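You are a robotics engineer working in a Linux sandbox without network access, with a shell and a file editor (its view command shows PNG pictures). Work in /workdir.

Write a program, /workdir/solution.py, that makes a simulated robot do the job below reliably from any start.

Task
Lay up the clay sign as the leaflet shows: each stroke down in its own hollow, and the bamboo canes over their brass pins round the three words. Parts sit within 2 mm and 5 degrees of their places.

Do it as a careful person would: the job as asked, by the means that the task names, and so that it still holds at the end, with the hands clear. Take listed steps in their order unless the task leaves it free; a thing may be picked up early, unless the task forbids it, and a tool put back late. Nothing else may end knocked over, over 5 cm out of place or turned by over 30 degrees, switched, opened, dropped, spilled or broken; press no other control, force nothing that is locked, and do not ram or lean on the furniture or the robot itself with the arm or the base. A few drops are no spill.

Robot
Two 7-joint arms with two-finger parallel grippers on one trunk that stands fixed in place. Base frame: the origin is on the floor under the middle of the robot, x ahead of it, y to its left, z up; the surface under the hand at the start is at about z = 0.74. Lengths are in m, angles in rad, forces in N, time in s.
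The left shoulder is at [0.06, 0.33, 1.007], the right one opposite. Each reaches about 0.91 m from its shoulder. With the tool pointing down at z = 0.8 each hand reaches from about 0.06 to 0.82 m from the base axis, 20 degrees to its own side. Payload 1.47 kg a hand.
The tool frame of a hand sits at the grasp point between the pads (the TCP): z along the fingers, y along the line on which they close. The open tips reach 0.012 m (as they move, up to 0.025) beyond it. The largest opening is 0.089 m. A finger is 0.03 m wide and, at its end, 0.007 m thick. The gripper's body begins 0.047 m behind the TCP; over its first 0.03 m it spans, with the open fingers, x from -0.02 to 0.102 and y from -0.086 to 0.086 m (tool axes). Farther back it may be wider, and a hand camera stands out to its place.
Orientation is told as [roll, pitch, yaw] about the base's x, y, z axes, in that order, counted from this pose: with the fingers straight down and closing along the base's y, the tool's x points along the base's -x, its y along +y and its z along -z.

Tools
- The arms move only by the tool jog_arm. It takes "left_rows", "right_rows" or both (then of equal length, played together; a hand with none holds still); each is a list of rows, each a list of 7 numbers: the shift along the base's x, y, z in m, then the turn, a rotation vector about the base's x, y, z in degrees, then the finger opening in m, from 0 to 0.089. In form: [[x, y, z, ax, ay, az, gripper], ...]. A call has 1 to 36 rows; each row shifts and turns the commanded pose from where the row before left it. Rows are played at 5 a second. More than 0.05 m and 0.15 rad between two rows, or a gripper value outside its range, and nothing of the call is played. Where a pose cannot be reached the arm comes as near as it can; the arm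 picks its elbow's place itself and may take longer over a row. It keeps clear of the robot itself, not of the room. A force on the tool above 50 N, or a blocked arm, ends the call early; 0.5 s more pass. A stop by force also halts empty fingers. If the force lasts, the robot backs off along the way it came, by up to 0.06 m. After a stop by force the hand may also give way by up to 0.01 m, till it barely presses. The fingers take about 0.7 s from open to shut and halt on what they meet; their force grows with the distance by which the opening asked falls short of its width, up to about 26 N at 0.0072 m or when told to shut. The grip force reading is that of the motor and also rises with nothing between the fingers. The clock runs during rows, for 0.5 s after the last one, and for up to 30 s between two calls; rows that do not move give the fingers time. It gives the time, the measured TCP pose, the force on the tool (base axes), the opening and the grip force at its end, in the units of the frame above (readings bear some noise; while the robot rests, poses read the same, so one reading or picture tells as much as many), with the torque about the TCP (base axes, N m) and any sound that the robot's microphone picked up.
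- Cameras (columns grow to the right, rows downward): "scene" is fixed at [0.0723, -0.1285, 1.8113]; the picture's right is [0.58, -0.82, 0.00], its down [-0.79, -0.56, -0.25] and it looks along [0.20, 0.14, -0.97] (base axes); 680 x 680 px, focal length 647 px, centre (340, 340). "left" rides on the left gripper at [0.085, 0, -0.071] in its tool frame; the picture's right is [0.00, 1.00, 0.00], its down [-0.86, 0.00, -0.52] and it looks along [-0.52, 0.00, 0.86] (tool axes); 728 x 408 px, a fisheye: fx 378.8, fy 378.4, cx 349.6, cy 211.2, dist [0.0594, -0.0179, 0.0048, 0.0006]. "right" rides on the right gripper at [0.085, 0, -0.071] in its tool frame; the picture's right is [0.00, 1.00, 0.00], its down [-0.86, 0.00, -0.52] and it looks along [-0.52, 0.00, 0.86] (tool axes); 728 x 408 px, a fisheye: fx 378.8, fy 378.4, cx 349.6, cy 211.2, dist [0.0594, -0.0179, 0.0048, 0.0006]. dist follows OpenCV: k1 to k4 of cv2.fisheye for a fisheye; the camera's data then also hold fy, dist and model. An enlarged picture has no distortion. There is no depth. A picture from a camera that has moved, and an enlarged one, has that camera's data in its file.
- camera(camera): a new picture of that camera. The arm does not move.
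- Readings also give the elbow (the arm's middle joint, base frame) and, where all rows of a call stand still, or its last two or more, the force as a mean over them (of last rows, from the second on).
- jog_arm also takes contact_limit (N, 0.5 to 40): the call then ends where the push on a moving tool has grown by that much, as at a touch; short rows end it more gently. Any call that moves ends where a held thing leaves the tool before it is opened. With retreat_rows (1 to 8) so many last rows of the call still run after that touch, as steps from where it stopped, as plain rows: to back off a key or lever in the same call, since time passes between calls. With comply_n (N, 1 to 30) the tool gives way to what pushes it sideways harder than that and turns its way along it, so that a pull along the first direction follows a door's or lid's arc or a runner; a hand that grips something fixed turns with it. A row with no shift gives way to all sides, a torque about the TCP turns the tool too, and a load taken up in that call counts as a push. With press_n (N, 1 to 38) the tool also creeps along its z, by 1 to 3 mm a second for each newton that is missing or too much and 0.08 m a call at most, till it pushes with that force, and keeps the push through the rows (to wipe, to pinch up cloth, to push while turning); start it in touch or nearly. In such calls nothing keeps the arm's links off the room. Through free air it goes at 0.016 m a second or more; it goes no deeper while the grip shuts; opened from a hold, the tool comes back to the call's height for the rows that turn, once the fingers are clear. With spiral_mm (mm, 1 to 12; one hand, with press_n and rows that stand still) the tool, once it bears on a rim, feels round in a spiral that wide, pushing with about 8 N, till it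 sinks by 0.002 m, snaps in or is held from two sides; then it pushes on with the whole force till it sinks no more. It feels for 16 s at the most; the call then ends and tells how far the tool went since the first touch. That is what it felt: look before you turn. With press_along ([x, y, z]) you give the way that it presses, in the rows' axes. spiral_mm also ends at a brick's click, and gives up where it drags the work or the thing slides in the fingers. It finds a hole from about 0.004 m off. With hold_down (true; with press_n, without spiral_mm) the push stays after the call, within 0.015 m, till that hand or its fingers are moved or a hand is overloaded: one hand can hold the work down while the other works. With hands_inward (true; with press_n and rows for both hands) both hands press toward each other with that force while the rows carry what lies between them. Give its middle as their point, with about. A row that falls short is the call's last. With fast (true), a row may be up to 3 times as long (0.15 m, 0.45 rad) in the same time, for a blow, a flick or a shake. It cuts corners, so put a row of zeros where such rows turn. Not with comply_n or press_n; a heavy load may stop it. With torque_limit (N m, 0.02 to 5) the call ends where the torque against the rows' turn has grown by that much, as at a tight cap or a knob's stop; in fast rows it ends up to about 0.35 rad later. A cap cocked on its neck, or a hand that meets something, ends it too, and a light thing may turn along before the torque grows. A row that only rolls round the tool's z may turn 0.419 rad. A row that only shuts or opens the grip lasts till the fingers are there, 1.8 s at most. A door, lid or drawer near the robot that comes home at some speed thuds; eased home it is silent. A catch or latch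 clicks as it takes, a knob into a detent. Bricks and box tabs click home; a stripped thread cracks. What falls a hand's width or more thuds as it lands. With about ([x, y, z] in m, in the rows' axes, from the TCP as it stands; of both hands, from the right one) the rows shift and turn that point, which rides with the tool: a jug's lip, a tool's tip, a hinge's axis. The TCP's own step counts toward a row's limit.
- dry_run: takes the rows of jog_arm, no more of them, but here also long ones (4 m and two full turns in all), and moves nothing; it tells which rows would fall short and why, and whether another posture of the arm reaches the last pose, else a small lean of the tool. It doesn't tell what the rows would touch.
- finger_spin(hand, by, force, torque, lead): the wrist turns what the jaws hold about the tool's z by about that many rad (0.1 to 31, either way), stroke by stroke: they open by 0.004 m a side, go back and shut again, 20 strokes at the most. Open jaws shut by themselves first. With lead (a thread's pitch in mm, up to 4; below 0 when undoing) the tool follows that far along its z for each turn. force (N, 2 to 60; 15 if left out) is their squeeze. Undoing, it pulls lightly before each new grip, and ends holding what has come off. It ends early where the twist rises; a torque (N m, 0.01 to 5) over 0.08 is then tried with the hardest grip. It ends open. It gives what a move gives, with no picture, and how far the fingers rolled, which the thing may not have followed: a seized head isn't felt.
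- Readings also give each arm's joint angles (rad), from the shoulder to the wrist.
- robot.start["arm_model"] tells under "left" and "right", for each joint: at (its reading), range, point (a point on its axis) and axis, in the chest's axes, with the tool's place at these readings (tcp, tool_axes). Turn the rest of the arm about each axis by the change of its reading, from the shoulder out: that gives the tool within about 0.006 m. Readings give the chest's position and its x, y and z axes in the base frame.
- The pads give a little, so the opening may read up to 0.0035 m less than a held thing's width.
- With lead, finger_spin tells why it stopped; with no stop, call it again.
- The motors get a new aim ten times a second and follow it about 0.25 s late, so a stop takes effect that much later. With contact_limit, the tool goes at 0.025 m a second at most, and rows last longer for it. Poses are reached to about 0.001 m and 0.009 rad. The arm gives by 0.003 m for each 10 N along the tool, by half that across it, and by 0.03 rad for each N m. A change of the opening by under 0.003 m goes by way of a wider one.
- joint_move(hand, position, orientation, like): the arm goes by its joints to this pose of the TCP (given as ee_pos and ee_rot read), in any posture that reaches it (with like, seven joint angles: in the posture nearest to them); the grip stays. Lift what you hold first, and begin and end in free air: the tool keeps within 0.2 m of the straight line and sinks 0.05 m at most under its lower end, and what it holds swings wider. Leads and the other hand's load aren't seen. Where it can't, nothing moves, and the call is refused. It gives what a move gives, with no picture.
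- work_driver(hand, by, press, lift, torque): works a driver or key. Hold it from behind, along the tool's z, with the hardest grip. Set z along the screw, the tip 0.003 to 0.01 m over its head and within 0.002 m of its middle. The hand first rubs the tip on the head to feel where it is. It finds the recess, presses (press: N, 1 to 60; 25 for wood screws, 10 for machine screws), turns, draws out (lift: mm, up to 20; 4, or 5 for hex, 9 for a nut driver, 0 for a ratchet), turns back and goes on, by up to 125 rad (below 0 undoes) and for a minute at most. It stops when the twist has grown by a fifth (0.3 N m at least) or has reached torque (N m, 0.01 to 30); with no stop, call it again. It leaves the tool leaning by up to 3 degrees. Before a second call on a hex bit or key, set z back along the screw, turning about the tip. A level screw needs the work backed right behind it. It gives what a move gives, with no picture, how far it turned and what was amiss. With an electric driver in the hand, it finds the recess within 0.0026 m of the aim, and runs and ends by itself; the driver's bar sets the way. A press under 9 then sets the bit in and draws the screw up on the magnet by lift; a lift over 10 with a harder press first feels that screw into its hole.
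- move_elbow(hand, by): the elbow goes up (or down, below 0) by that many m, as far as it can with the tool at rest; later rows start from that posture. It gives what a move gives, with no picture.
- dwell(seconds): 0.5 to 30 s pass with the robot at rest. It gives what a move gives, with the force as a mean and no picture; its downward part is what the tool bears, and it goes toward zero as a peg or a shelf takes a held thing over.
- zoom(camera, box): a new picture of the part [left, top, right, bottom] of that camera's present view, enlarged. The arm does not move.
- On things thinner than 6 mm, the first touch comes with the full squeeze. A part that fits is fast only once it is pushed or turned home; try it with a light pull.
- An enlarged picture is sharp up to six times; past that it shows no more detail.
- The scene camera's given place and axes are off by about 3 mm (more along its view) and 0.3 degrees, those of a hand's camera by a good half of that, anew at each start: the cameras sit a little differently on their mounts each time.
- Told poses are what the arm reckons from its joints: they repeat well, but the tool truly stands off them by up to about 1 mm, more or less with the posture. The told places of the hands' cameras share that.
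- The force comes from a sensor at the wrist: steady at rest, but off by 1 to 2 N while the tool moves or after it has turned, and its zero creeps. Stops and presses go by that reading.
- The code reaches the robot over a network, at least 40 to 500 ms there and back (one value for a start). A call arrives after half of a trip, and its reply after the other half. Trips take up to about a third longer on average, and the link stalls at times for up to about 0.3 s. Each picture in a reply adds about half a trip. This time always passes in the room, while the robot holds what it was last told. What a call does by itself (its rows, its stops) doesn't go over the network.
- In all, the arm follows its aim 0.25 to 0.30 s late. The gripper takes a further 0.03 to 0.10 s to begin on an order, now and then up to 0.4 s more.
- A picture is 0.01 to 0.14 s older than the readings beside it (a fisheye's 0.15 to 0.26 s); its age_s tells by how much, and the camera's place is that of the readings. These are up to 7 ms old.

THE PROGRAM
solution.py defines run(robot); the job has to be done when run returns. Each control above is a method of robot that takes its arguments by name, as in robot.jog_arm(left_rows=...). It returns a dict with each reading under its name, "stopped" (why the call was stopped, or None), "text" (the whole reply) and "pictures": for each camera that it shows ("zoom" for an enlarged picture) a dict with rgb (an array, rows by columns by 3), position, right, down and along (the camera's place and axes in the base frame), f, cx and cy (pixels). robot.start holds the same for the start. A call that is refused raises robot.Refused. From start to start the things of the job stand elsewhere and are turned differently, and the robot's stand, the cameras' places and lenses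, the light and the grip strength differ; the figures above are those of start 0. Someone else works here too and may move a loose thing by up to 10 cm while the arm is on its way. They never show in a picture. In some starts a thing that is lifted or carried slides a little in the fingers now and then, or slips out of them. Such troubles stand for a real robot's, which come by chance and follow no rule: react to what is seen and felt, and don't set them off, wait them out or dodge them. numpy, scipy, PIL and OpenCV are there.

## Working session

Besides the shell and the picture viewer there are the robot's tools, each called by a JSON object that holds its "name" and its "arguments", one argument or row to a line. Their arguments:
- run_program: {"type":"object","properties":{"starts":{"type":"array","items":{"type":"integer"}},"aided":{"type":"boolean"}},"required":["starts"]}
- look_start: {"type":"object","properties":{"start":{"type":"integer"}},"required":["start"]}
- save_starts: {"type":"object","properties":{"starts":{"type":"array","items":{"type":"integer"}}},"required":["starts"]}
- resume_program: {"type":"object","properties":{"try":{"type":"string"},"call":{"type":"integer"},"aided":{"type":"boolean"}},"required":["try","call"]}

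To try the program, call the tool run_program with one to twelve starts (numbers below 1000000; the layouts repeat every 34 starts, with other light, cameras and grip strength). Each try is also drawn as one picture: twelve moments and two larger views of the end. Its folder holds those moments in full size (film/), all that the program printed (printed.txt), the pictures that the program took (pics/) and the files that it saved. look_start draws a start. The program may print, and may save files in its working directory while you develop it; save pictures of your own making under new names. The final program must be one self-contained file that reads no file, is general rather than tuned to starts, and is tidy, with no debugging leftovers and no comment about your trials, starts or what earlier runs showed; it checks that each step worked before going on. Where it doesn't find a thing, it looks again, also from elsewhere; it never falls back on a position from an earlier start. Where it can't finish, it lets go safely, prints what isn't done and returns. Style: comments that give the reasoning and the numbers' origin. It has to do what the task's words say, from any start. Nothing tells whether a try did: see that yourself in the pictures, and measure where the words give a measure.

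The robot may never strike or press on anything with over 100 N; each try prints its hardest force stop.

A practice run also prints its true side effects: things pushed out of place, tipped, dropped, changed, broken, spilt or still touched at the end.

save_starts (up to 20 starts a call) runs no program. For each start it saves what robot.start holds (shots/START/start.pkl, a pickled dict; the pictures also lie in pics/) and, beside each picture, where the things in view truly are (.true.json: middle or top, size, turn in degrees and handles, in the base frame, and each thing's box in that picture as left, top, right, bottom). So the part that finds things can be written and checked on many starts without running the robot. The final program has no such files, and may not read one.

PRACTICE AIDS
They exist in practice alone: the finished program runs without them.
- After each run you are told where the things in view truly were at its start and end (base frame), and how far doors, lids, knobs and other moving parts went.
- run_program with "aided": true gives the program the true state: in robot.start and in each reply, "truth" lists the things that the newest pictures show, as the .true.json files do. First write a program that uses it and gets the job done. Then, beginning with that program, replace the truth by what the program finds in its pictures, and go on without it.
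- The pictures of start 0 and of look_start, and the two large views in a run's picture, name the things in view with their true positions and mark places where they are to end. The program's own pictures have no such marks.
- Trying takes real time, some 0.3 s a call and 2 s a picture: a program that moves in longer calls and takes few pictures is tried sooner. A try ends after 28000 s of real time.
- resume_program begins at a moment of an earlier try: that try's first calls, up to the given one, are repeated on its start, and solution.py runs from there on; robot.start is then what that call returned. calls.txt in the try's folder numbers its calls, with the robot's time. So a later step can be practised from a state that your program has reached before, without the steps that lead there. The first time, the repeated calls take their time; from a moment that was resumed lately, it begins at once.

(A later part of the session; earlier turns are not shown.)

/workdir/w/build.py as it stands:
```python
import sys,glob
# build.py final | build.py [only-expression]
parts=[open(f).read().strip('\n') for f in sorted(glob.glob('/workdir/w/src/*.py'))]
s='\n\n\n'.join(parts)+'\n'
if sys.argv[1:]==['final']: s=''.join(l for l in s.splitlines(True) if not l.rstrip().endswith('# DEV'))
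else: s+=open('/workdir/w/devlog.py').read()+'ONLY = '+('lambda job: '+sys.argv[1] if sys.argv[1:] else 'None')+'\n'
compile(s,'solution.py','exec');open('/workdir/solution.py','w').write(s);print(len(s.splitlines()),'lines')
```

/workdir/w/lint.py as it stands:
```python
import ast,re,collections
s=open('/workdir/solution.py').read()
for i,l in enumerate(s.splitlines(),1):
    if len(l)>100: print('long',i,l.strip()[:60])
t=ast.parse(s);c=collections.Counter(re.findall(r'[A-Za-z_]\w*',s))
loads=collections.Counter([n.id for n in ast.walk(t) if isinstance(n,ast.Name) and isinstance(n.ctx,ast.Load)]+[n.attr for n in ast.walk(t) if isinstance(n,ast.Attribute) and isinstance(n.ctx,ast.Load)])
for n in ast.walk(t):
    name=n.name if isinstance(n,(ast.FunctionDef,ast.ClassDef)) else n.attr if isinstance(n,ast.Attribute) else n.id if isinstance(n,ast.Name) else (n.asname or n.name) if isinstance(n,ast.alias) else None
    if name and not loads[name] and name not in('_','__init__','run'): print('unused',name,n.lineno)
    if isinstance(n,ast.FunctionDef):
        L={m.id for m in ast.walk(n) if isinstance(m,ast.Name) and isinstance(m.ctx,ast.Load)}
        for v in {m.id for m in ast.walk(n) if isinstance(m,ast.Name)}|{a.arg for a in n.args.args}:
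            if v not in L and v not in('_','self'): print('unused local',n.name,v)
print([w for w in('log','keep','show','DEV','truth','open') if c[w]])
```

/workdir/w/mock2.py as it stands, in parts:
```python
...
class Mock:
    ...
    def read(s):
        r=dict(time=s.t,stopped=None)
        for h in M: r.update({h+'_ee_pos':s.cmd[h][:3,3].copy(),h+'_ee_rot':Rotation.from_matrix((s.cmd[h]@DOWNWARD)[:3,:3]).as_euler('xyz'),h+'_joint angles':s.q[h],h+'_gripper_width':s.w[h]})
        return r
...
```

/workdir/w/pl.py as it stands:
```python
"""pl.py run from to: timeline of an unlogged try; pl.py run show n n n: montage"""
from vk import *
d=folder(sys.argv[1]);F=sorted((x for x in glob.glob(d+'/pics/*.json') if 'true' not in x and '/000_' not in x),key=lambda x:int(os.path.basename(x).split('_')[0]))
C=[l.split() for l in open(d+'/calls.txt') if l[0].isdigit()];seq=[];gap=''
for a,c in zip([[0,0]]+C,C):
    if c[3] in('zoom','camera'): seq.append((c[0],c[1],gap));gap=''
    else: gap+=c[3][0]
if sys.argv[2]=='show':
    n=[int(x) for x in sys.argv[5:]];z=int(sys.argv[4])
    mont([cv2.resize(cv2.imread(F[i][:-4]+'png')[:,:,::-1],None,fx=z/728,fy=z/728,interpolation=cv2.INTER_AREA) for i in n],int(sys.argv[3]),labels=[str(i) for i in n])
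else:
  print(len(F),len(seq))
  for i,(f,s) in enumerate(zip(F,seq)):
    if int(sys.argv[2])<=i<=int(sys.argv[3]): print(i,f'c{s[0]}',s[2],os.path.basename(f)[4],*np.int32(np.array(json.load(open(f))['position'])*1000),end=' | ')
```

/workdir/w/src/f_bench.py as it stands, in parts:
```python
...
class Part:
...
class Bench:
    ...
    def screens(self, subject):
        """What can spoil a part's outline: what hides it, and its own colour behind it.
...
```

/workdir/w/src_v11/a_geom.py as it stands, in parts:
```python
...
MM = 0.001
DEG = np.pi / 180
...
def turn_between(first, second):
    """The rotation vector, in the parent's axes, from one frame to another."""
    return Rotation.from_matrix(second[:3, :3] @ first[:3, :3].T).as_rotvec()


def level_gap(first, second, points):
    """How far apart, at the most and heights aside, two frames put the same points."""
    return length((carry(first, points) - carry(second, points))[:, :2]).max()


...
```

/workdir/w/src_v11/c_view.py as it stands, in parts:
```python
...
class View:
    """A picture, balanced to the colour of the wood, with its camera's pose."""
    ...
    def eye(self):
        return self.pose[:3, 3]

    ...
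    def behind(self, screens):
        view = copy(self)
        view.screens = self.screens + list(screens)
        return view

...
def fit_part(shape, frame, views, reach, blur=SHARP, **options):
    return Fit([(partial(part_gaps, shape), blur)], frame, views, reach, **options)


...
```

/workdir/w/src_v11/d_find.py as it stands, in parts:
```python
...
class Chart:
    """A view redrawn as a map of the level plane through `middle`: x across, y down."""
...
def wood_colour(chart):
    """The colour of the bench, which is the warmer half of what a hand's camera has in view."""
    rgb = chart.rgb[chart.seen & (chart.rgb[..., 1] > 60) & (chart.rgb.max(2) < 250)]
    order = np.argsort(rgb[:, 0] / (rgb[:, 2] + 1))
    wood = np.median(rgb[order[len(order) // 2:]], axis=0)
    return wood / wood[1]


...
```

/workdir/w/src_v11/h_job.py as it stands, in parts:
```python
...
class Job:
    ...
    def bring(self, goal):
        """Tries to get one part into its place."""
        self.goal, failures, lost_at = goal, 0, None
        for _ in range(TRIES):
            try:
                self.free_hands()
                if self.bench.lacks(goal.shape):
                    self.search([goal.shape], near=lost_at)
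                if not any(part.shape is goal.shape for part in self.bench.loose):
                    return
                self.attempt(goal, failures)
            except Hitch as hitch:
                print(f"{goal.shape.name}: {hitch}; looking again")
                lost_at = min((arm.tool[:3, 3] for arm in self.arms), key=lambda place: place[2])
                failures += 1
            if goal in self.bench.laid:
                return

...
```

```bash
cd /workdir/w; for s in 052_start331317 053_start202602; do awk '/===== drop red/{p=1} /===== short cane/{p=0} p' ../runs/$s/log.txt | cut -c1-170 | head -14; echo; done; cat ../runs/0{30,44,45,50}_*/printed.txt | sed 's/; looking again//' | sort | uniq -c | sort -rn
```

```text
529 ===== drop red stroke try 0
539 inspect 0.75 free 8.7/22.2 flat 19.0 by 3  [481.8 63.8 763.4 -20.3 -9.2 -91.7]  #21
539 plan left w13.0 c3.73 spin135 [-1.4 -0.2 27.9 0 0 -55]
547 closed 14.0 of 13.0 [-0.5 0.3 -0.5 0 -0.2 -0.4]
550 sight s0.94/247 p0.77/44 7.9 7.4 moved [0.1 0.1 0 0 0 -0.2]  #23
554 tap  short 3.3 [0 0.8 -3.3 0.4 -0.1 0.4]
556 sight s0.94/237 p0.79/43 6.8 8.1 moved [-0.1 0 0 0 0 -0.3]  #24
560 tap  short -0.9 [-0.5 0.1 0.9 0.3 0.1 0.1]
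566 in place? drop red stroke p0.93/73 gap 0.5 #25
568 in place? angled blue stroke p0.68/96 gap 0.7 #27
568 in place? curved blue stroke p0.70/69 gap 1.1 #27
568 in place? short blue stroke p0.68/59 gap 1.1 #27

656 ===== drop red stroke try 0
665 inspect 0.83 free 6.0/17.4 flat 17.7 by 4  [584.8 14.4 763.3 -16.4 -5.6 -90.2]  #22
665 plan left w13.0 c3.00 spin125 [-2.3 1.1 26.8 0 0 -55]
674 inspect 0.92 free 3.4/24.6 flat 21.0 by 2  [585.1 12.9 763.6 -17.8 -17.3 -88.1]  #25
674 plan left w13.0 c3.72 TIGHT spin136 [-1.4 -0.2 27.9 0 0 -55]
680 inspect 0.59 free 11.2/25.4 flat 14.9 by 1  [584.9 14.3 763.4 0 0 -93.4]  #28
680 !!! drop red stroke: it isn't where it was; looking again
688 lacks [] #30
688 ===== drop red stroke try 1
697 inspect 0.91 free 3.4/19.1 flat 16.2 by 2  [585.6 14.7 762.5 -17.8 -7 -89]  #32
697 plan left w13.0 c3.32 spin306 [-2.3 1.1 27.3 0 0 125]
706 closed 13.9 of 13.0 [0.6 0.8 0.3 0.1 0 0]
710 sight s0.96/257 p0.54/87 17.1 14.2 moved [-0.3 -0.5 0 0 0 -0.7]  #34
715 tap  short -0.5 [0.2 -0.1 0.5 -0.1 0.3 0.2]

     45 The sign is laid up.
     39 long cane: something is in the fingers' way
      6 short cane: it isn't where it was
      5 long cane: it slipped out of the fingers
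      4 drop red stroke: something is in the fingers' way
      3 short cane: it slipped out of the fingers
      3 Not in place: long cane
      2 short blue stroke: it doesn't seem to lie right
      2 hooked blue stroke: it isn't where it was
      2 drop red stroke: it doesn't seem to lie right
      2 angled blue stroke: it isn't where it was
      1 short red stroke: stopped in row 7 (left hand): the held thing left the tool; the commanded pose is now the measured one
      1 short green stroke: the fingers missed it
      1 short cane: stopped in row 11 (left hand): the held thing left the tool; the commanded pose is now the measured one
      1 short cane: it doesn't seem to lie right
      1 short blue stroke: it isn't where it was
      1 long red stroke: stopped in row 3 (right hand): the held thing left the tool; the commanded pose is now the measured one
      1 long red stroke: it slipped out of the fingers
      1 long red stroke: it doesn't seem to lie right
      1 long cane: stopped in row 5 (left hand): the held thing left the tool; the commanded pose is now the measured one
      1 long cane: stopped in row 3 (right hand): the held thing left the tool; the commanded pose is now the measured one
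      1 long cane: neither hand can reach it
      1 long cane: it doesn't seem to lie right
      1 hooked blue stroke: the fingers missed it
      1 hooked blue stroke: stopped in row 12 (left hand): the held thing left the tool; the commanded pose is now the measured one
      1 hooked blue stroke: it slipped out of the fingers
      1 drop red stroke: it isn't where it was
      1 drop red stroke: it doesn't go in
      1 curved blue stroke: stopped in row 14 (left hand): the held thing left the tool; the commanded pose is now the measured one
      1 curved blue stroke: it slipped out of the fingers
      1 curved blue stroke: it isn't where it was
      1 angled green stroke: the fingers missed it
      1 angled blue stroke: stopped in row 15 (left hand): the held thing left the tool; the commanded pose is now the measured one
```

```bash
cd /workdir/w; python build.py final; python lint.py; cp -r src src_v12; cp ../solution.py solution_v12.py; diff solution_v10.py solution_v12.py | grep '^>' | cut -c1-110; awk 'length>100' ../solution.py | wc -l
```

```text
2106 lines
['log', 'keep', 'show']
> TILES_HALF = TILE_PITCH + TILE_HALF, TILE_HALF  # of all three together
> TILES = prism(rectangle(TILES_HALF), -5 * MM, TILE_TOP + 1 * MM)
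>     Ratios of the channels are used because they hold in shadow too; near black,
>     where they would be mere grain, they are evened out. Each limit lies halfway
>     between the backgrounds and the palest sheen of the colour.
>     red, green, blue = np.moveaxis(np.log(np.maximum(rgb, 12) + 4), -1, 0)
>         return np.minimum(cool - 0.135, green - np.log(70))
> PROPPED = 27 * DEG  # a part that lies across that edge seldom leans by more
>     def on_sign(self, points, half=SIGN_HALF):
>         return (abs(carry(inverse(self.sign), points)[..., :2]) < half).all(-1)
>         across = white.sum(0) > 0.4 * np.maximum(chart.seen.sum(0), 100)
>         # A sheen on the sign's rim is white too, but doesn't go on for 20 mm.
>         edge = next((at for at in np.flatnonzero(across) if across[at:at + 10].sum() > 8), None)
>         if edge is not None:
>             possible = (white | ~chart.seen)[:, edge + 4:edge + 9].mean(1) > 0.5
>             front = chart.place((edge - 2, 0))[0]
>             right, left = (view.nearer(pose(chart.place((edge + 6, end))), 15 * MM)[1, 3]
>             likely = part.upright and part.tilt < PROPPED
>             # A long cane gets the benefit of the doubt, as nothing else is that long.
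>             score = fit.agreement + overlap + 0.1 * likely + 0.2 * (shape.radius > 0.1)
>     """The grips, each lifted till the hand clears ground and tiles, if it still bites by 3.5 mm.
>         ground = np.where(bench.on_sign(hand, TILES_HALF), bench.sign[2, 3] + TILE_TOP,
>                           bench.board + 1.2 * MM - BOARD_THICK * outer)
>         lift = max((ground - hand[:, 2]).max() / up[2], foot + 2 * MM - (hand @ up).min(), 0)
>     It keeps off where the fingers were stopped, and is varied after repeated failures.
>     chance = partial(np.random.default_rng(failures).uniform, 0, 0.4 * max(failures - 1, 0))
>         self.vain_searches = 0
>         """Looks about till none of these shapes is missing: near a point, then everywhere.
> 
>         After a search in vain, the next one is made from places 50 mm aside.
>         """
>         shift = carry(turn(2.4 * self.vain_searches * Z), 0.05 * X) * bool(self.vain_searches)
>         x, y, _ = self.bench.sign[:3, 3] + shift
>         lookouts = [] if near is None else [(near, QUARTERS[::2]), (near, QUARTERS[1::2])]
>         self.vain_searches += 1
>             on_edge = Part(part.shape, fit.pose).tilt > PROPPED  # then any side is as likely
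>             limit = fit.misfit if on_edge else 0.7 * fit.misfit - 0.5
0
```

{"name": "run_program", "arguments": {
  "starts": [724725,171431,788501,161342,503186,540702,464665,96720,742513,532886,462301,121290]
}}

```text
start 724725: the program ran to its end; ended at 648 s after 397 calls; force stops 0; side effects: none; picture: runs/054_start724725/film.png
truly, at the start (base frame, m): three-square sign middle [0.475, 0.11, 0.756], turned -90.0 degrees; long straight green stroke middle [0.405, 0.42, 0.753], turned 170.0 degrees; angled green stroke middle [0.347, 0.364, 0.753], turned 105.0 degrees; short straight green stroke middle [0.473, 0.404, 0.753], turned 88.0 degrees; hooked blue stroke middle [0.39, -0.228, 0.753], turned -19.0 degrees; angled blue stroke middle [0.279, 0.487, 0.753], turned -141.0 degrees; short blue stroke middle [0.242, -0.105, 0.753], turned -79.0 degrees; curved blue stroke middle [0.614, 0.391, 0.747], turned 52.0 degrees; drop red stroke middle [0.273, -0.18, 0.754], turned -143.0 degrees; short red stroke middle [0.249, 0.355, 0.753], turned -143.0 degrees; long curved red stroke middle [0.458, -0.231, 0.753], turned 178.0 degrees; curved red stroke middle [0.423, -0.131, 0.753], turned 57.0 degrees; short bamboo cane middle [0.36, 0.255, 0.753], turned -90.0 degrees; short bamboo cane middle [0.36, 0.11, 0.753], turned -90.0 degrees; short bamboo cane middle [0.36, -0.035, 0.753], turned -90.0 degrees; short bamboo cane middle [0.263, -0.287, 0.753], turned -139.0 degrees
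truly, at the end (base frame, m): three-square sign middle [0.475, 0.109, 0.756], turned -90.0 degrees; long straight green stroke middle [0.485, 0.235, 0.76], turned -90.0 degrees; angled green stroke middle [0.463, 0.242, 0.76], turned -90.0 degrees; short straight green stroke middle [0.462, 0.2, 0.76], turned 90.0 degrees; hooked blue stroke middle [0.474, 0.114, 0.76], turned -91.0 degrees; angled blue stroke middle [0.472, 0.135, 0.76], turned -91.0 degrees; short blue stroke middle [0.496, 0.083, 0.76], turned -89.0 degrees; curved blue stroke middle [0.46, 0.08, 0.76], turned -91.0 degrees; drop red stroke middle [0.485, 0.012, 0.761], turned -90.0 degrees; short red stroke middle [0.493, -0.047, 0.761], turned -90.0 degrees; long curved red stroke middle [0.477, 0.001, 0.761], turned -90.0 degrees; curved red stroke middle [0.452, -0.042, 0.761], turned -90.0 degrees; short bamboo cane middle [0.475, 0.298, 0.76], turned 0.0 degrees; short bamboo cane middle [0.475, 0.173, 0.76], turned 180.0 degrees; short bamboo cane middle [0.475, 0.047, 0.761], turned 0.0 degrees; short bamboo cane middle [0.475, -0.079, 0.761], turned 180.0 degrees
The sign is laid up.

start 171431: the program ran to its end; ended at 731 s after 381 calls; force stops 0; side effects: none; picture: runs/054_start171431/film.png
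truly, at the start (base frame, m): three-square sign middle [0.475, 0.11, 0.756], turned -90.0 degrees; long straight green stroke middle [0.466, 0.394, 0.753], turned 12.0 degrees; angled green stroke middle [0.304, 0.521, 0.751], turned -7.0 degrees; short straight green stroke middle [0.29, 0.44, 0.753], turned -40.0 degrees; hooked blue stroke middle [0.435, -0.178, 0.753], turned -155.0 degrees; angled blue stroke middle [0.57, 0.495, 0.753], turned 2.0 degrees; short blue stroke middle [0.354, -0.141, 0.753], turned 160.0 degrees; curved blue stroke middle [0.556, 0.413, 0.753], turned 173.0 degrees; drop red stroke middle [0.442, -0.247, 0.753], turned 59.0 degrees; short red stroke middle [0.406, 0.372, 0.753], turned -40.0 degrees; long curved red stroke middle [0.53, -0.169, 0.753], turned -125.0 degrees; curved red stroke middle [0.444, -0.305, 0.75], turned -84.0 degrees; short bamboo cane middle [0.36, 0.255, 0.753], turned -90.0 degrees; short bamboo cane middle [0.36, 0.11, 0.753], turned -90.0 degrees; short bamboo cane middle [0.36, -0.035, 0.753], turned -90.0 degrees; short bamboo cane middle [0.26, -0.248, 0.753], turned 68.0 degrees
truly, at the end (base frame, m): three-square sign middle [0.476, 0.11, 0.756], turned -90.0 degrees; long straight green stroke middle [0.485, 0.237, 0.76], turned -90.0 degrees; angled green stroke middle [0.463, 0.244, 0.76], turned -90.0 degrees; short straight green stroke middle [0.463, 0.202, 0.76], turned -90.0 degrees; hooked blue stroke middle [0.475, 0.116, 0.76], turned -90.0 degrees; angled blue stroke middle [0.474, 0.137, 0.76], turned -90.0 degrees; short blue stroke middle [0.498, 0.085, 0.76], turned -90.0 degrees; curved blue stroke middle [0.462, 0.082, 0.76], turned -90.0 degrees; drop red stroke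 middle [0.486, 0.013, 0.761], turned -91.0 degrees; short red stroke middle [0.495, -0.047, 0.761], turned -89.0 degrees; long curved red stroke middle [0.478, 0.003, 0.761], turned -90.0 degrees; curved red stroke middle [0.453, -0.041, 0.761], turned -90.0 degrees; short bamboo cane middle [0.476, 0.3, 0.76], turned 0.0 degrees; short bamboo cane middle [0.476, 0.173, 0.76], turned 0.0 degrees; short bamboo cane middle [0.475, 0.048, 0.761], turned 0.0 degrees; short bamboo cane middle [0.475, -0.079, 0.761], turned 180.0 degrees
The sign is laid up.

start 788501: the program ran to its end; ended at 651 s after 409 calls; force stops 0; side effects: none; picture: runs/054_start788501/film.png
truly, at the start (base frame, m): three-square sign middle [0.475, 0.11, 0.756], turned -90.0 degrees; long straight green stroke middle [0.463, 0.464, 0.753], turned 92.0 degrees; angled green stroke middle [0.395, 0.374, 0.753], turned -104.0 degrees; short straight green stroke middle [0.531, 0.363, 0.753], turned -114.0 degrees; hooked blue stroke middle [0.438, -0.306, 0.75], turned 81.0 degrees; angled blue stroke middle [0.559, 0.474, 0.753], turned 86.0 degrees; short blue stroke middle [0.476, -0.24, 0.754], turned 82.0 degrees; curved blue stroke middle [0.267, 0.452, 0.753], turned 103.0 degrees; drop red stroke middle [0.365, -0.067, 0.754], turned -84.0 degrees; short red stroke middle [0.463, 0.415, 0.753], turned 167.0 degrees; long curved red stroke middle [0.53, -0.169, 0.754], turned -125.0 degrees; curved red stroke middle [0.353, -0.319, 0.747], turned -144.0 degrees; short bamboo cane middle [0.36, 0.255, 0.753], turned -90.0 degrees; short bamboo cane middle [0.36, 0.11, 0.754], turned -90.0 degrees; short bamboo cane middle [0.349, -0.131, 0.754], turned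 -15.0 degrees; short bamboo cane middle [0.272, -0.247, 0.754], turned 49.0 degrees
truly, at the end (base frame, m): three-square sign middle [0.475, 0.109, 0.756], turned -90.0 degrees; long straight green stroke middle [0.485, 0.235, 0.76], turned 90.0 degrees; angled green stroke middle [0.463, 0.243, 0.76], turned -90.0 degrees; short straight green stroke middle [0.463, 0.2, 0.76], turned 90.0 degrees; hooked blue stroke middle [0.474, 0.114, 0.76], turned -90.0 degrees; angled blue stroke middle [0.473, 0.135, 0.76], turned -90.0 degrees; short blue stroke middle [0.497, 0.083, 0.76], turned -90.0 degrees; curved blue stroke middle [0.461, 0.08, 0.76], turned -90.0 degrees; drop red stroke middle [0.485, 0.012, 0.76], turned -90.0 degrees; short red stroke middle [0.495, -0.047, 0.76], turned -89.0 degrees; long curved red stroke middle [0.477, 0.001, 0.76], turned -90.0 degrees; curved red stroke middle [0.453, -0.042, 0.76], turned -90.0 degrees; short bamboo cane middle [0.475, 0.298, 0.76], turned 180.0 degrees; short bamboo cane middle [0.476, 0.172, 0.76], turned 0.0 degrees; short bamboo cane middle [0.475, 0.046, 0.76], turned 0.0 degrees; short bamboo cane middle [0.475, -0.08, 0.76], turned 0.0 degrees
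short cane: it isn't where it was; looking again
The sign is laid up.

start 161342: the program ran to its end; ended at 638 s after 385 calls; force stops 0; side effects: none; picture: runs/054_start161342/film.png
truly, at the start (base frame, m): three-square sign middle [0.575, 0.11, 0.756], turned -90.0 degrees; long straight green stroke middle [0.793, 0.36, 0.747], turned 110.0 degrees; angled green stroke middle [0.521, 0.49, 0.753], turned -153.0 degrees; short straight green stroke middle [0.564, 0.417, 0.753], turned -128.0 degrees; hooked blue stroke middle [0.392, -0.147, 0.753], turned -174.0 degrees; angled blue stroke middle [0.401, 0.506, 0.754], turned -38.0 degrees; short blue stroke middle [0.572, -0.345, 0.747], turned 147.0 degrees; curved blue stroke middle [0.66, 0.371, 0.753], turned 101.0 degrees; drop red stroke middle [0.547, -0.274, 0.754], turned 107.0 degrees; short red stroke middle [0.507, 0.353, 0.753], turned 120.0 degrees; long curved red stroke middle [0.451, -0.266, 0.754], turned -176.0 degrees; curved red stroke middle [0.532, -0.204, 0.754], turned -64.0 degrees; short bamboo cane middle [0.46, 0.255, 0.753], turned -90.0 degrees; short bamboo cane middle [0.46, 0.11, 0.753], turned -90.0 degrees; short bamboo cane middle [0.46, -0.035, 0.753], turned -90.0 degrees; short bamboo cane middle [0.357, -0.205, 0.754], turned -90.0 degrees
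truly, at the end (base frame, m): three-square sign middle [0.576, 0.11, 0.756], turned -90.0 degrees; long straight green stroke middle [0.585, 0.236, 0.76], turned 90.0 degrees; angled green stroke middle [0.564, 0.242, 0.76], turned -90.0 degrees; short straight green stroke middle [0.564, 0.201, 0.76], turned -90.0 degrees; hooked blue stroke middle [0.576, 0.115, 0.76], turned -90.0 degrees; angled blue stroke middle [0.574, 0.136, 0.76], turned -90.0 degrees; short blue stroke middle [0.599, 0.083, 0.76], turned -89.0 degrees; curved blue stroke middle [0.562, 0.081, 0.761], turned -91.0 degrees; drop red stroke middle [0.587, 0.013, 0.761], turned -90.0 degrees; short red stroke middle [0.597, -0.046, 0.761], turned -90.0 degrees; long curved red stroke middle [0.579, 0.002, 0.761], turned -90.0 degrees; curved red stroke middle [0.554, -0.042, 0.761], turned -90.0 degrees; short bamboo cane middle [0.575, 0.299, 0.76], turned 180.0 degrees; short bamboo cane middle [0.576, 0.173, 0.76], turned 0.0 degrees; short bamboo cane middle [0.576, 0.046, 0.761], turned 0.0 degrees; short bamboo cane middle [0.577, -0.079, 0.761], turned 0.0 degrees
The sign is laid up.

start 503186: the program ran to its end; ended at 777 s after 404 calls; force stops 0; side effects: none; picture: runs/054_start503186/film.png
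truly, at the start (base frame, m): three-square sign middle [0.475, 0.16, 0.756], turned -90.0 degrees; long straight green stroke middle [0.584, 0.485, 0.751], turned 155.0 degrees; angled green stroke middle [0.248, 0.56, 0.753], turned 78.0 degrees; short straight green stroke middle [0.539, 0.453, 0.753], turned 174.0 degrees; hooked blue stroke middle [0.372, -0.095, 0.753], turned -72.0 degrees; angled blue stroke middle [0.479, 0.561, 0.753], turned -23.0 degrees; short blue stroke middle [0.477, -0.211, 0.754], turned 99.0 degrees; curved blue stroke middle [0.561, 0.558, 0.753], turned 121.0 degrees; drop red stroke middle [0.433, -0.253, 0.747], turned 111.0 degrees; short red stroke middle [0.422, 0.484, 0.753], turned -34.0 degrees; long curved red stroke middle [0.53, -0.119, 0.754], turned -125.0 degrees; curved red stroke middle [0.408, -0.199, 0.754], turned 21.0 degrees; short bamboo cane middle [0.278, 0.443, 0.753], turned -151.0 degrees; short bamboo cane middle [0.423, 0.418, 0.753], turned -163.0 degrees; short bamboo cane middle [0.357, 0.049, 0.753], turned -71.0 degrees; short bamboo cane middle [0.27, -0.231, 0.754], turned 37.0 degrees
truly, at the end (base frame, m): three-square sign middle [0.477, 0.159, 0.756], turned -90.0 degrees; long straight green stroke middle [0.486, 0.285, 0.76], turned -90.0 degrees; angled green stroke middle [0.465, 0.292, 0.76], turned -90.0 degrees; short straight green stroke middle [0.464, 0.25, 0.76], turned 90.0 degrees; hooked blue stroke middle [0.476, 0.165, 0.76], turned -90.0 degrees; angled blue stroke middle [0.475, 0.185, 0.76], turned -90.0 degrees; short blue stroke middle [0.499, 0.134, 0.76], turned -90.0 degrees; curved blue stroke middle [0.463, 0.13, 0.76], turned -90.0 degrees; drop red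 stroke middle [0.487, 0.062, 0.76], turned -90.0 degrees; short red stroke middle [0.497, 0.003, 0.76], turned -90.0 degrees; long curved red stroke middle [0.479, 0.052, 0.76], turned -90.0 degrees; curved red stroke middle [0.455, 0.008, 0.76], turned -90.0 degrees; short bamboo cane middle [0.478, -0.03, 0.76], turned -180.0 degrees; short bamboo cane middle [0.476, 0.349, 0.76], turned -180.0 degrees; short bamboo cane middle [0.476, 0.222, 0.76], turned 0.0 degrees; short bamboo cane middle [0.477, 0.096, 0.76], turned 0.0 degrees
short cane: it doesn't seem to lie right; looking again
The sign is laid up.

start 540702: the program ran to its end; ended at 644 s after 387 calls; force stops 0; side effects: none; picture: runs/054_start540702/film.png
truly, at the start (base frame, m): three-square sign middle [0.475, 0.11, 0.756], turned -90.0 degrees; long straight green stroke middle [0.321, 0.448, 0.753], turned -16.0 degrees; angled green stroke middle [0.594, 0.472, 0.75], turned -37.0 degrees; short straight green stroke middle [0.639, 0.384, 0.747], turned 139.0 degrees; hooked blue stroke middle [0.36, -0.166, 0.753], turned -94.0 degrees; angled blue stroke middle [0.426, 0.37, 0.753], turned 22.0 degrees; short blue stroke middle [0.468, -0.27, 0.753], turned 13.0 degrees; curved blue stroke middle [0.515, 0.42, 0.753], turned 108.0 degrees; drop red stroke middle [0.265, -0.252, 0.753], turned 124.0 degrees; short red stroke middle [0.395, 0.478, 0.753], turned 106.0 degrees; long curved red stroke middle [0.388, -0.241, 0.753], turned 41.0 degrees; curved red stroke middle [0.282, -0.309, 0.747], turned -112.0 degrees; short bamboo cane middle [0.36, 0.255, 0.753], turned -90.0 degrees; short bamboo cane middle [0.36, 0.11, 0.753], turned -90.0 degrees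; short bamboo cane middle [0.36, -0.035, 0.753], turned -90.0 degrees; short bamboo cane middle [0.262, -0.166, 0.753], turned 130.0 degrees
truly, at the end (base frame, m): three-square sign middle [0.476, 0.11, 0.756], turned -90.0 degrees; long straight green stroke middle [0.486, 0.236, 0.76], turned -90.0 degrees; angled green stroke middle [0.463, 0.242, 0.76], turned -90.0 degrees; short straight green stroke middle [0.464, 0.201, 0.76], turned 90.0 degrees; hooked blue stroke middle [0.474, 0.115, 0.76], turned -90.0 degrees; angled blue stroke middle [0.474, 0.136, 0.76], turned -90.0 degrees; short blue stroke middle [0.498, 0.084, 0.761], turned -90.0 degrees; curved blue stroke middle [0.461, 0.081, 0.761], turned -91.0 degrees; drop red stroke middle [0.486, 0.012, 0.761], turned -90.0 degrees; short red stroke middle [0.495, -0.047, 0.761], turned -90.0 degrees; long curved red stroke middle [0.477, 0.002, 0.761], turned -90.0 degrees; curved red stroke middle [0.452, -0.042, 0.761], turned -90.0 degrees; short bamboo cane middle [0.476, 0.299, 0.76], turned 0.0 degrees; short bamboo cane middle [0.475, 0.173, 0.76], turned 0.0 degrees; short bamboo cane middle [0.475, 0.046, 0.761], turned 0.0 degrees; short bamboo cane middle [0.475, -0.08, 0.761], turned -179.0 degrees
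short blue stroke: it isn't where it was; looking again
The sign is laid up.

start 464665: the program ran to its end; ended at 772 s after 399 calls; force stops 0; side effects: none; picture: runs/054_start464665/film.png
truly, at the start (base frame, m): three-square sign middle [0.475, 0.16, 0.756], turned -90.0 degrees; long straight green stroke middle [0.473, 0.458, 0.753], turned -163.0 degrees; angled green stroke middle [0.455, 0.574, 0.751], turned 88.0 degrees; short straight green stroke middle [0.617, 0.447, 0.747], turned -130.0 degrees; hooked blue stroke middle [0.412, -0.113, 0.753], turned 129.0 degrees; angled blue stroke middle [0.354, 0.41, 0.753], turned -159.0 degrees; short blue stroke middle [0.511, -0.202, 0.753], turned -102.0 degrees; curved blue stroke middle [0.631, 0.552, 0.747], turned 172.0 degrees; drop red stroke middle [0.364, -0.257, 0.744], turned -151.0 degrees; short red stroke middle [0.344, 0.516, 0.753], turned -102.0 degrees; long curved red stroke middle [0.444, -0.231, 0.753], turned -4.0 degrees; curved red stroke middle [0.357, -0.199, 0.753], turned -95.0 degrees; short bamboo cane middle [0.36, 0.305, 0.753], turned -90.0 degrees; short bamboo cane middle [0.36, 0.16, 0.753], turned -90.0 degrees; short bamboo cane middle [0.36, 0.015, 0.753], turned -90.0 degrees; short bamboo cane middle [0.256, -0.112, 0.753], turned 124.0 degrees
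truly, at the end (base frame, m): three-square sign middle [0.476, 0.16, 0.756], turned -90.0 degrees; long straight green stroke middle [0.486, 0.286, 0.76], turned -90.0 degrees; angled green stroke middle [0.464, 0.293, 0.76], turned -90.0 degrees; short straight green stroke middle [0.464, 0.251, 0.76], turned 90.0 degrees; hooked blue stroke middle [0.475, 0.165, 0.76], turned -90.0 degrees; angled blue stroke middle [0.474, 0.186, 0.76], turned -90.0 degrees; short blue stroke middle [0.498, 0.134, 0.76], turned -89.0 degrees; curved blue stroke middle [0.462, 0.131, 0.76], turned -90.0 degrees; drop red stroke middle [0.486, 0.063, 0.76], turned -90.0 degrees; short red stroke middle [0.495, 0.003, 0.761], turned -90.0 degrees; long curved red stroke middle [0.478, 0.052, 0.761], turned -90.0 degrees; curved red stroke middle [0.453, 0.008, 0.761], turned -90.0 degrees; short bamboo cane middle [0.476, 0.349, 0.76], turned -180.0 degrees; short bamboo cane middle [0.476, 0.223, 0.76], turned 0.0 degrees; short bamboo cane middle [0.476, 0.097, 0.76], turned 0.0 degrees; short bamboo cane middle [0.476, -0.029, 0.761], turned -180.0 degrees
The sign is laid up.

start 96720: the program ran to its end; ended at 866 s after 478 calls; force stops 0; side effects: none; picture: runs/054_start96720/film.png
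truly, at the start (base frame, m): three-square sign middle [0.525, 0.21, 0.756], turned -90.0 degrees; long straight green stroke middle [0.383, 0.553, 0.753], turned 90.0 degrees; angled green stroke middle [0.554, 0.507, 0.753], turned -108.0 degrees; short straight green stroke middle [0.722, 0.458, 0.747], turned -49.0 degrees; hooked blue stroke middle [0.464, -0.086, 0.753], turned 87.0 degrees; angled blue stroke middle [0.299, 0.557, 0.753], turned -170.0 degrees; short blue stroke middle [0.42, -0.205, 0.747], turned -89.0 degrees; curved blue stroke middle [0.463, 0.578, 0.753], turned -137.0 degrees; drop red stroke middle [0.47, -0.205, 0.747], turned 0.0 degrees; short red stroke middle [0.399, 0.626, 0.745], turned 0.0 degrees; long curved red stroke middle [0.58, -0.069, 0.753], turned -125.0 degrees; curved red stroke middle [0.344, -0.211, 0.747], turned 176.0 degrees; short bamboo cane middle [0.276, 0.388, 0.751], turned -100.0 degrees; short bamboo cane middle [0.41, 0.21, 0.753], turned -90.0 degrees; short bamboo cane middle [0.404, -0.025, 0.753], turned 13.0 degrees; short bamboo cane middle [0.264, -0.09, 0.746], turned -98.0 degrees
truly, at the end (base frame, m): three-square sign middle [0.524, 0.209, 0.756], turned -90.0 degrees; long straight green stroke middle [0.535, 0.336, 0.76], turned 90.0 degrees; angled green stroke middle [0.512, 0.342, 0.76], turned -90.0 degrees; short straight green stroke middle [0.513, 0.301, 0.76], turned 90.0 degrees; hooked blue stroke middle [0.524, 0.214, 0.76], turned -90.0 degrees; angled blue stroke middle [0.522, 0.236, 0.76], turned -90.0 degrees; short blue stroke middle [0.546, 0.183, 0.761], turned -90.0 degrees; curved blue stroke middle [0.51, 0.181, 0.761], turned -89.0 degrees; drop red stroke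 middle [0.534, 0.112, 0.761], turned -90.0 degrees; short red stroke middle [0.543, 0.053, 0.761], turned -90.0 degrees; long curved red stroke middle [0.526, 0.102, 0.761], turned -90.0 degrees; curved red stroke middle [0.501, 0.058, 0.761], turned -91.0 degrees; short bamboo cane middle [0.524, 0.272, 0.76], turned 0.0 degrees; short bamboo cane middle [0.525, 0.399, 0.76], turned 0.0 degrees; short bamboo cane middle [0.524, 0.147, 0.761], turned 0.0 degrees; short bamboo cane middle [0.524, 0.02, 0.761], turned 0.0 degrees
The sign is laid up.

start 742513: the program ran to its end; ended at 751 s after 394 calls; force stops 0; side effects: none; picture: runs/054_start742513/film.png
truly, at the start (base frame, m): three-square sign middle [0.475, 0.16, 0.756], turned -90.0 degrees; long straight green stroke middle [0.473, 0.458, 0.753], turned -163.0 degrees; angled green stroke middle [0.455, 0.574, 0.751], turned 88.0 degrees; short straight green stroke middle [0.617, 0.448, 0.747], turned -130.0 degrees; hooked blue stroke middle [0.412, -0.113, 0.753], turned 129.0 degrees; angled blue stroke middle [0.354, 0.41, 0.753], turned -159.0 degrees; short blue stroke middle [0.511, -0.202, 0.753], turned -102.0 degrees; curved blue stroke middle [0.631, 0.552, 0.747], turned 172.0 degrees; drop red stroke middle [0.364, -0.257, 0.744], turned -151.0 degrees; short red stroke middle [0.344, 0.516, 0.753], turned -102.0 degrees; long curved red stroke middle [0.444, -0.231, 0.753], turned -4.0 degrees; curved red stroke middle [0.357, -0.199, 0.753], turned -95.0 degrees; short bamboo cane middle [0.36, 0.305, 0.753], turned -90.0 degrees; short bamboo cane middle [0.36, 0.16, 0.753], turned -90.0 degrees; short bamboo cane middle [0.36, 0.015, 0.753], turned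 -90.0 degrees; short bamboo cane middle [0.256, -0.112, 0.753], turned 124.0 degrees
truly, at the end (base frame, m): three-square sign middle [0.477, 0.159, 0.756], turned -90.0 degrees; long straight green stroke middle [0.487, 0.286, 0.76], turned -90.0 degrees; angled green stroke middle [0.464, 0.292, 0.76], turned -90.0 degrees; short straight green stroke middle [0.465, 0.251, 0.76], turned 90.0 degrees; hooked blue stroke middle [0.477, 0.164, 0.76], turned -90.0 degrees; angled blue stroke middle [0.475, 0.185, 0.76], turned -90.0 degrees; short blue stroke middle [0.499, 0.134, 0.76], turned -89.0 degrees; curved blue stroke middle [0.463, 0.131, 0.761], turned -89.0 degrees; drop red stroke middle [0.488, 0.063, 0.761], turned -90.0 degrees; short red stroke middle [0.497, 0.003, 0.761], turned -90.0 degrees; long curved red stroke middle [0.479, 0.052, 0.761], turned -90.0 degrees; curved red stroke middle [0.454, 0.008, 0.761], turned -89.0 degrees; short bamboo cane middle [0.477, 0.349, 0.76], turned -180.0 degrees; short bamboo cane middle [0.477, 0.223, 0.76], turned 0.0 degrees; short bamboo cane middle [0.477, 0.096, 0.761], turned 0.0 degrees; short bamboo cane middle [0.478, -0.029, 0.761], turned -180.0 degrees
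The sign is laid up.

start 532886: the program ran to its end; ended at 696 s after 429 calls; force stops 0; side effects: none; picture: runs/054_start532886/film.png
truly, at the start (base frame, m): three-square sign middle [0.575, 0.11, 0.756], turned -90.0 degrees; long straight green stroke middle [0.379, 0.437, 0.753], turned 82.0 degrees; angled green stroke middle [0.481, 0.368, 0.753], turned 162.0 degrees; short straight green stroke middle [0.457, 0.259, 0.753], turned 153.0 degrees; hooked blue stroke middle [0.516, -0.215, 0.754], turned 170.0 degrees; angled blue stroke middle [0.383, 0.506, 0.753], turned 162.0 degrees; short blue stroke middle [0.582, -0.26, 0.754], turned -162.0 degrees; curved blue stroke middle [0.638, 0.424, 0.753], turned 131.0 degrees; drop red stroke middle [0.376, -0.258, 0.754], turned -56.0 degrees; short red stroke middle [0.49, 0.498, 0.753], turned -79.0 degrees; long curved red stroke middle [0.63, -0.169, 0.754], turned -125.0 degrees; curved red stroke middle [0.49, -0.323, 0.747], turned 83.0 degrees; short bamboo cane middle [0.316, 0.146, 0.746], turned -91.0 degrees; short bamboo cane middle [0.46, 0.11, 0.753], turned -90.0 degrees; short bamboo cane middle [0.317, -0.021, 0.746], turned -92.0 degrees; short bamboo cane middle [0.343, -0.156, 0.754], turned -113.0 degrees
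truly, at the end (base frame, m): three-square sign middle [0.576, 0.11, 0.756], turned -90.0 degrees; long straight green stroke middle [0.586, 0.236, 0.76], turned 90.0 degrees; angled green stroke middle [0.564, 0.243, 0.76], turned -90.0 degrees; short straight green stroke middle [0.563, 0.201, 0.76], turned 90.0 degrees; hooked blue stroke middle [0.575, 0.115, 0.76], turned -90.0 degrees; angled blue stroke middle [0.574, 0.136, 0.76], turned -90.0 degrees; short blue stroke middle [0.598, 0.084, 0.76], turned -90.0 degrees; curved blue stroke middle [0.561, 0.081, 0.76], turned -90.0 degrees; drop red stroke middle [0.586, 0.013, 0.76], turned -90.0 degrees; short red stroke middle [0.595, -0.047, 0.761], turned -89.0 degrees; long curved red stroke middle [0.578, 0.002, 0.76], turned -90.0 degrees; curved red stroke middle [0.553, -0.042, 0.761], turned -91.0 degrees; short bamboo cane middle [0.575, 0.173, 0.76], turned 180.0 degrees; short bamboo cane middle [0.576, 0.299, 0.76], turned 0.0 degrees; short bamboo cane middle [0.576, 0.047, 0.76], turned 180.0 degrees; short bamboo cane middle [0.576, -0.079, 0.761], turned 180.0 degrees
The sign is laid up.

start 462301: the program ran to its end; ended at 773 s after 410 calls; force stops 0; side effects: none; picture: runs/054_start462301/film.png
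truly, at the start (base frame, m): three-square sign middle [0.475, 0.11, 0.756], turned -90.0 degrees; long straight green stroke middle [0.466, 0.394, 0.753], turned 12.0 degrees; angled green stroke middle [0.304, 0.52, 0.751], turned -7.0 degrees; short straight green stroke middle [0.29, 0.44, 0.753], turned -40.0 degrees; hooked blue stroke middle [0.435, -0.178, 0.753], turned -155.0 degrees; angled blue stroke middle [0.57, 0.495, 0.753], turned 1.0 degrees; short blue stroke middle [0.354, -0.141, 0.753], turned 160.0 degrees; curved blue stroke middle [0.556, 0.413, 0.753], turned 173.0 degrees; drop red stroke middle [0.442, -0.247, 0.753], turned 59.0 degrees; short red stroke middle [0.406, 0.372, 0.753], turned -40.0 degrees; long curved red stroke middle [0.53, -0.169, 0.753], turned -125.0 degrees; curved red stroke middle [0.444, -0.305, 0.75], turned -84.0 degrees; short bamboo cane middle [0.36, 0.255, 0.753], turned -90.0 degrees; short bamboo cane middle [0.36, 0.11, 0.753], turned -90.0 degrees; short bamboo cane middle [0.36, -0.035, 0.753], turned -90.0 degrees; short bamboo cane middle [0.26, -0.248, 0.753], turned 68.0 degrees
truly, at the end (base frame, m): three-square sign middle [0.478, 0.11, 0.756], turned -90.0 degrees; long straight green stroke middle [0.487, 0.237, 0.76], turned -90.0 degrees; angled green stroke middle [0.465, 0.244, 0.76], turned -89.0 degrees; short straight green stroke middle [0.466, 0.201, 0.76], turned -90.0 degrees; hooked blue stroke middle [0.477, 0.115, 0.76], turned -90.0 degrees; angled blue stroke middle [0.476, 0.135, 0.76], turned -90.0 degrees; short blue stroke middle [0.5, 0.084, 0.76], turned -89.0 degrees; curved blue stroke middle [0.464, 0.081, 0.76], turned -89.0 degrees; drop red stroke middle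 [0.488, 0.013, 0.761], turned -90.0 degrees; short red stroke middle [0.498, -0.047, 0.761], turned -89.0 degrees; long curved red stroke middle [0.48, 0.002, 0.761], turned -90.0 degrees; curved red stroke middle [0.456, -0.041, 0.761], turned -90.0 degrees; short bamboo cane middle [0.477, 0.3, 0.76], turned -179.0 degrees; short bamboo cane middle [0.478, 0.173, 0.76], turned 0.0 degrees; short bamboo cane middle [0.478, 0.048, 0.76], turned 0.0 degrees; short bamboo cane middle [0.479, -0.079, 0.761], turned -180.0 degrees
The sign is laid up.

start 121290: the program ran to its end; ended at 725 s after 415 calls; force stops 0; side effects: none; picture: runs/054_start121290/film.png
truly, at the start (base frame, m): three-square sign middle [0.575, 0.11, 0.756], turned -90.0 degrees; long straight green stroke middle [0.793, 0.36, 0.747], turned 110.0 degrees; angled green stroke middle [0.521, 0.49, 0.753], turned -153.0 degrees; short straight green stroke middle [0.564, 0.417, 0.753], turned -128.0 degrees; hooked blue stroke middle [0.392, -0.147, 0.753], turned -174.0 degrees; angled blue stroke middle [0.401, 0.506, 0.754], turned -38.0 degrees; short blue stroke middle [0.572, -0.344, 0.747], turned 147.0 degrees; curved blue stroke middle [0.66, 0.371, 0.753], turned 101.0 degrees; drop red stroke middle [0.547, -0.274, 0.753], turned 108.0 degrees; short red stroke middle [0.507, 0.353, 0.753], turned 120.0 degrees; long curved red stroke middle [0.451, -0.266, 0.753], turned -176.0 degrees; curved red stroke middle [0.532, -0.204, 0.753], turned -64.0 degrees; short bamboo cane middle [0.46, 0.255, 0.753], turned -90.0 degrees; short bamboo cane middle [0.46, 0.11, 0.753], turned -90.0 degrees; short bamboo cane middle [0.46, -0.035, 0.753], turned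 -90.0 degrees; short bamboo cane middle [0.357, -0.205, 0.753], turned -90.0 degrees
truly, at the end (base frame, m): three-square sign middle [0.576, 0.11, 0.756], turned -90.0 degrees; long straight green stroke middle [0.585, 0.236, 0.76], turned 90.0 degrees; angled green stroke middle [0.564, 0.244, 0.76], turned -90.0 degrees; short straight green stroke middle [0.563, 0.201, 0.76], turned -90.0 degrees; hooked blue stroke middle [0.575, 0.115, 0.76], turned -90.0 degrees; angled blue stroke middle [0.573, 0.136, 0.76], turned -90.0 degrees; short blue stroke middle [0.598, 0.084, 0.76], turned -90.0 degrees; curved blue stroke middle [0.562, 0.081, 0.76], turned -90.0 degrees; drop red stroke middle [0.586, 0.013, 0.76], turned -89.0 degrees; short red stroke middle [0.596, -0.046, 0.76], turned -90.0 degrees; long curved red stroke middle [0.578, 0.002, 0.76], turned -90.0 degrees; curved red stroke middle [0.553, -0.042, 0.76], turned -90.0 degrees; short bamboo cane middle [0.575, 0.299, 0.76], turned -180.0 degrees; short bamboo cane middle [0.576, 0.173, 0.76], turned 0.0 degrees; short bamboo cane middle [0.576, 0.047, 0.76], turned -180.0 degrees; short bamboo cane middle [0.576, -0.079, 0.76], turned 0.0 degrees
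hooked blue stroke: the fingers missed it; looking again
The sign is laid up.
```

```bash
cd /workdir/w; export OMP_NUM_THREADS=1 OPENBLAS_NUM_THREADS=1; python - <<'E'
s=open('fin.py').read().replace("    xx,yy=","""    w=View(dict(j,rgb=v.rgb),v.pose,wood_colour(Chart(v,np.r_[v.eye[:2],.74],.3,4*MM)));b=Bench();b.sign=s;b.laid=b.goals;o=[]
    for goal in b.goals[-2:]:
        t=Part(goal.shape,s@goal.pose);ft=fit_part(t.shape,t.pose,[w.behind(b.screens(t))],3*MM,spread=((3*MM,3*MM,0),(0,0,.02)));o.append(f'{level_gap(t.pose,ft.pose,t.shape.marks)/MM:.1f}mm/{abs(turn_between(t.pose,ft.pose)[2])/DEG:.1f}deg')
    print(d.split('start')[-1],*o,end=' | ')
    xx,yy=""")
open('fin2.py','w').write(s)
E
python fin2.py 054; echo; for s in 788501 540702 121290; do python pl.py 54.$s 30 200 | tr '|' '\n' | grep -B2 -A1 -E ' [lr] .* 11[89]. *$' | tr '\n' '|'; echo; done; python pl.py 54.503186 88 112
```

```text
96720 0.0mm/0.0deg 0.0mm/0.0deg | 121290 0.7mm/0.1deg 0.0mm/0.0deg | 161342 0.3mm/0.1deg 0.0mm/0.0deg | 171431 0.0mm/0.0deg 0.9mm/0.1deg | 462301 0.0mm/0.0deg 0.6mm/0.0deg | 464665 0.0mm/0.0deg 1.4mm/0.2deg | 503186 0.0mm/0.0deg 0.8mm/0.0deg | 532886 0.6mm/0.1deg 0.0mm/0.0deg | 540702 0.0mm/0.0deg 0.7mm/0.0deg | 724725 0.0mm/0.0deg 0.8mm/0.0deg | 742513 0.0mm/0.0deg 0.9mm/0.1deg | 788501 0.0mm/0.0deg 1.1mm/0.1deg | 
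 85 c291 j z 280 310 889 | 86 c293 j z 360 339 890 | 87 c298 jjmj l 513 255 1192 | 88 c299  z 513 255 1192 |
 54 c153 jj z 515 -356 886 | 55 c155 j z 430 -348 885 | 56 c158 jj r 625 -270 1192 | 57 c159  z 625 -270 1192 |
 46 c136 j z 318 -250 892 | 47 c138 j z 402 -271 890 | 48 c146 jjjjjjj r 545 -187 1191 | 49 c147  z 545 -187 1191 |
118 118
88 c286 jjjjjmj z 558 348 888 | 89 c293 jjjjjj z 529 269 900 | 90 c297 jmj z 552 428 899 | 91 c299 j z 582 347 898 | 92 c300  z 582 347 898 | 93 c302 j z 311 -59 889 | 94 c304 j z 396 -61 888 | 95 c312 jjjjjmj z 592 223 888 | 96 c319 jjjjjj z 563 301 899 | 97 c324 jmjj z 362 -262 887 | 98 c326 j z 338 -180 888 | 99 c332 jjjjj z 562 98 888 | 100 c339 jjjjjj z 531 16 900 | 101 c344 jjmj z 286 540 890 | 102 c346 j z 351 485 889 | 103 c352 jjjjj z 561 -28 889 | 104 c359 jjjjjj z 531 50 899 | 105 c361 j z 235 235 891 | 106 c363 j z 314 266 891 | 107 c369 jjjjj z 538 262 898 | 108 c376 jjjjjj z 459 229 900 | 109 c380 jmj z 189 229 891 | 110 c382 j z 268 259 890 | 111 c388 jjjjj z 413 260 898 | 112 c395 jjjjjj z 334 231 899 | 
```

```bash
cd /workdir/w; export OMP_NUM_THREADS=1 OPENBLAS_NUM_THREADS=1; python - <<'E'
s=open('fin2.py').read()
s=s.replace("ft=fit_part(t.shape,t.pose,[w.behind(b.screens(t))],3*MM,spread=((3*MM,3*MM,0),(0,0,.02)))","f0,ft=[fit_part(t.shape,t.pose,[u],3*MM,spread=((3*MM,3*MM,0),(0,0,.02))) for u in (w.behind(b.screens(t)),w)]").replace(":.1f}mm/",":.2f}mm/").replace("deg')","deg n{f0.count},{ft.count} a{ft.agreement:.2f}')")
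open('fin2.py','w').write(s)
E
python fin2.py 054 | tr '|' '\n'; grep -n "def level_gap" -A4 src/*.py; cp m.png m1.png; python pl.py 54.121290 show 4 300 46 47 48 49; cp m.png m2.png; python pl.py 54.503186 show 4 300 88 89 90 91; python -c "
import cv2,numpy as np
I=[cv2.imread(f) for f in('m1.png','m2.png','m.png')];W=max(i.shape[1] for i in I);cv2.imwrite('m.png',np.vstack([np.pad(i,((0,0),(0,W-i.shape[1]),(0,0))) for i in I]))"
```

```text
96720 0.36mm/0.0deg n0,699 a0.80 1.06mm/0.0deg n0,759 a0.76 
 121290 0.55mm/0.0deg n321,700 a0.78 1.34mm/0.1deg n0,761 a0.76 
 161342 0.54mm/0.0deg n322,699 a0.88 1.22mm/0.1deg n0,759 a0.77 
 171431 0.43mm/0.0deg n0,698 a0.87 1.09mm/0.1deg n451,756 a0.77 
 462301 0.39mm/0.0deg n0,697 a0.78 1.09mm/0.0deg n449,760 a0.75 
 464665 0.52mm/0.0deg n0,700 a0.86 1.17mm/0.1deg n456,760 a0.76 
 503186 0.44mm/0.0deg n0,699 a0.89 0.84mm/0.0deg n454,760 a0.74 
 532886 0.53mm/0.1deg n344,701 a0.85 1.17mm/0.0deg n0,762 a0.81 
 540702 0.50mm/0.1deg n0,701 a0.78 1.05mm/0.0deg n457,761 a0.76 
 724725 0.67mm/0.0deg n0,706 a0.89 0.92mm/0.0deg n456,760 a0.80 
 742513 0.41mm/0.1deg n0,698 a0.85 1.06mm/0.1deg n454,760 a0.76 
 788501 0.82mm/0.0deg n0,700 a0.89 1.05mm/0.1deg n455,759 a0.78 
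 src/a_geom.py:60:def level_gap(first, second, points):
src/a_geom.py-61-    """How far apart, at the most and heights aside, two frames put the same points."""
src/a_geom.py-62-    return length((carry(first, points) - carry(second, points))[:, :2]).max()
src/a_geom.py-63-
src/a_geom.py-64-
```

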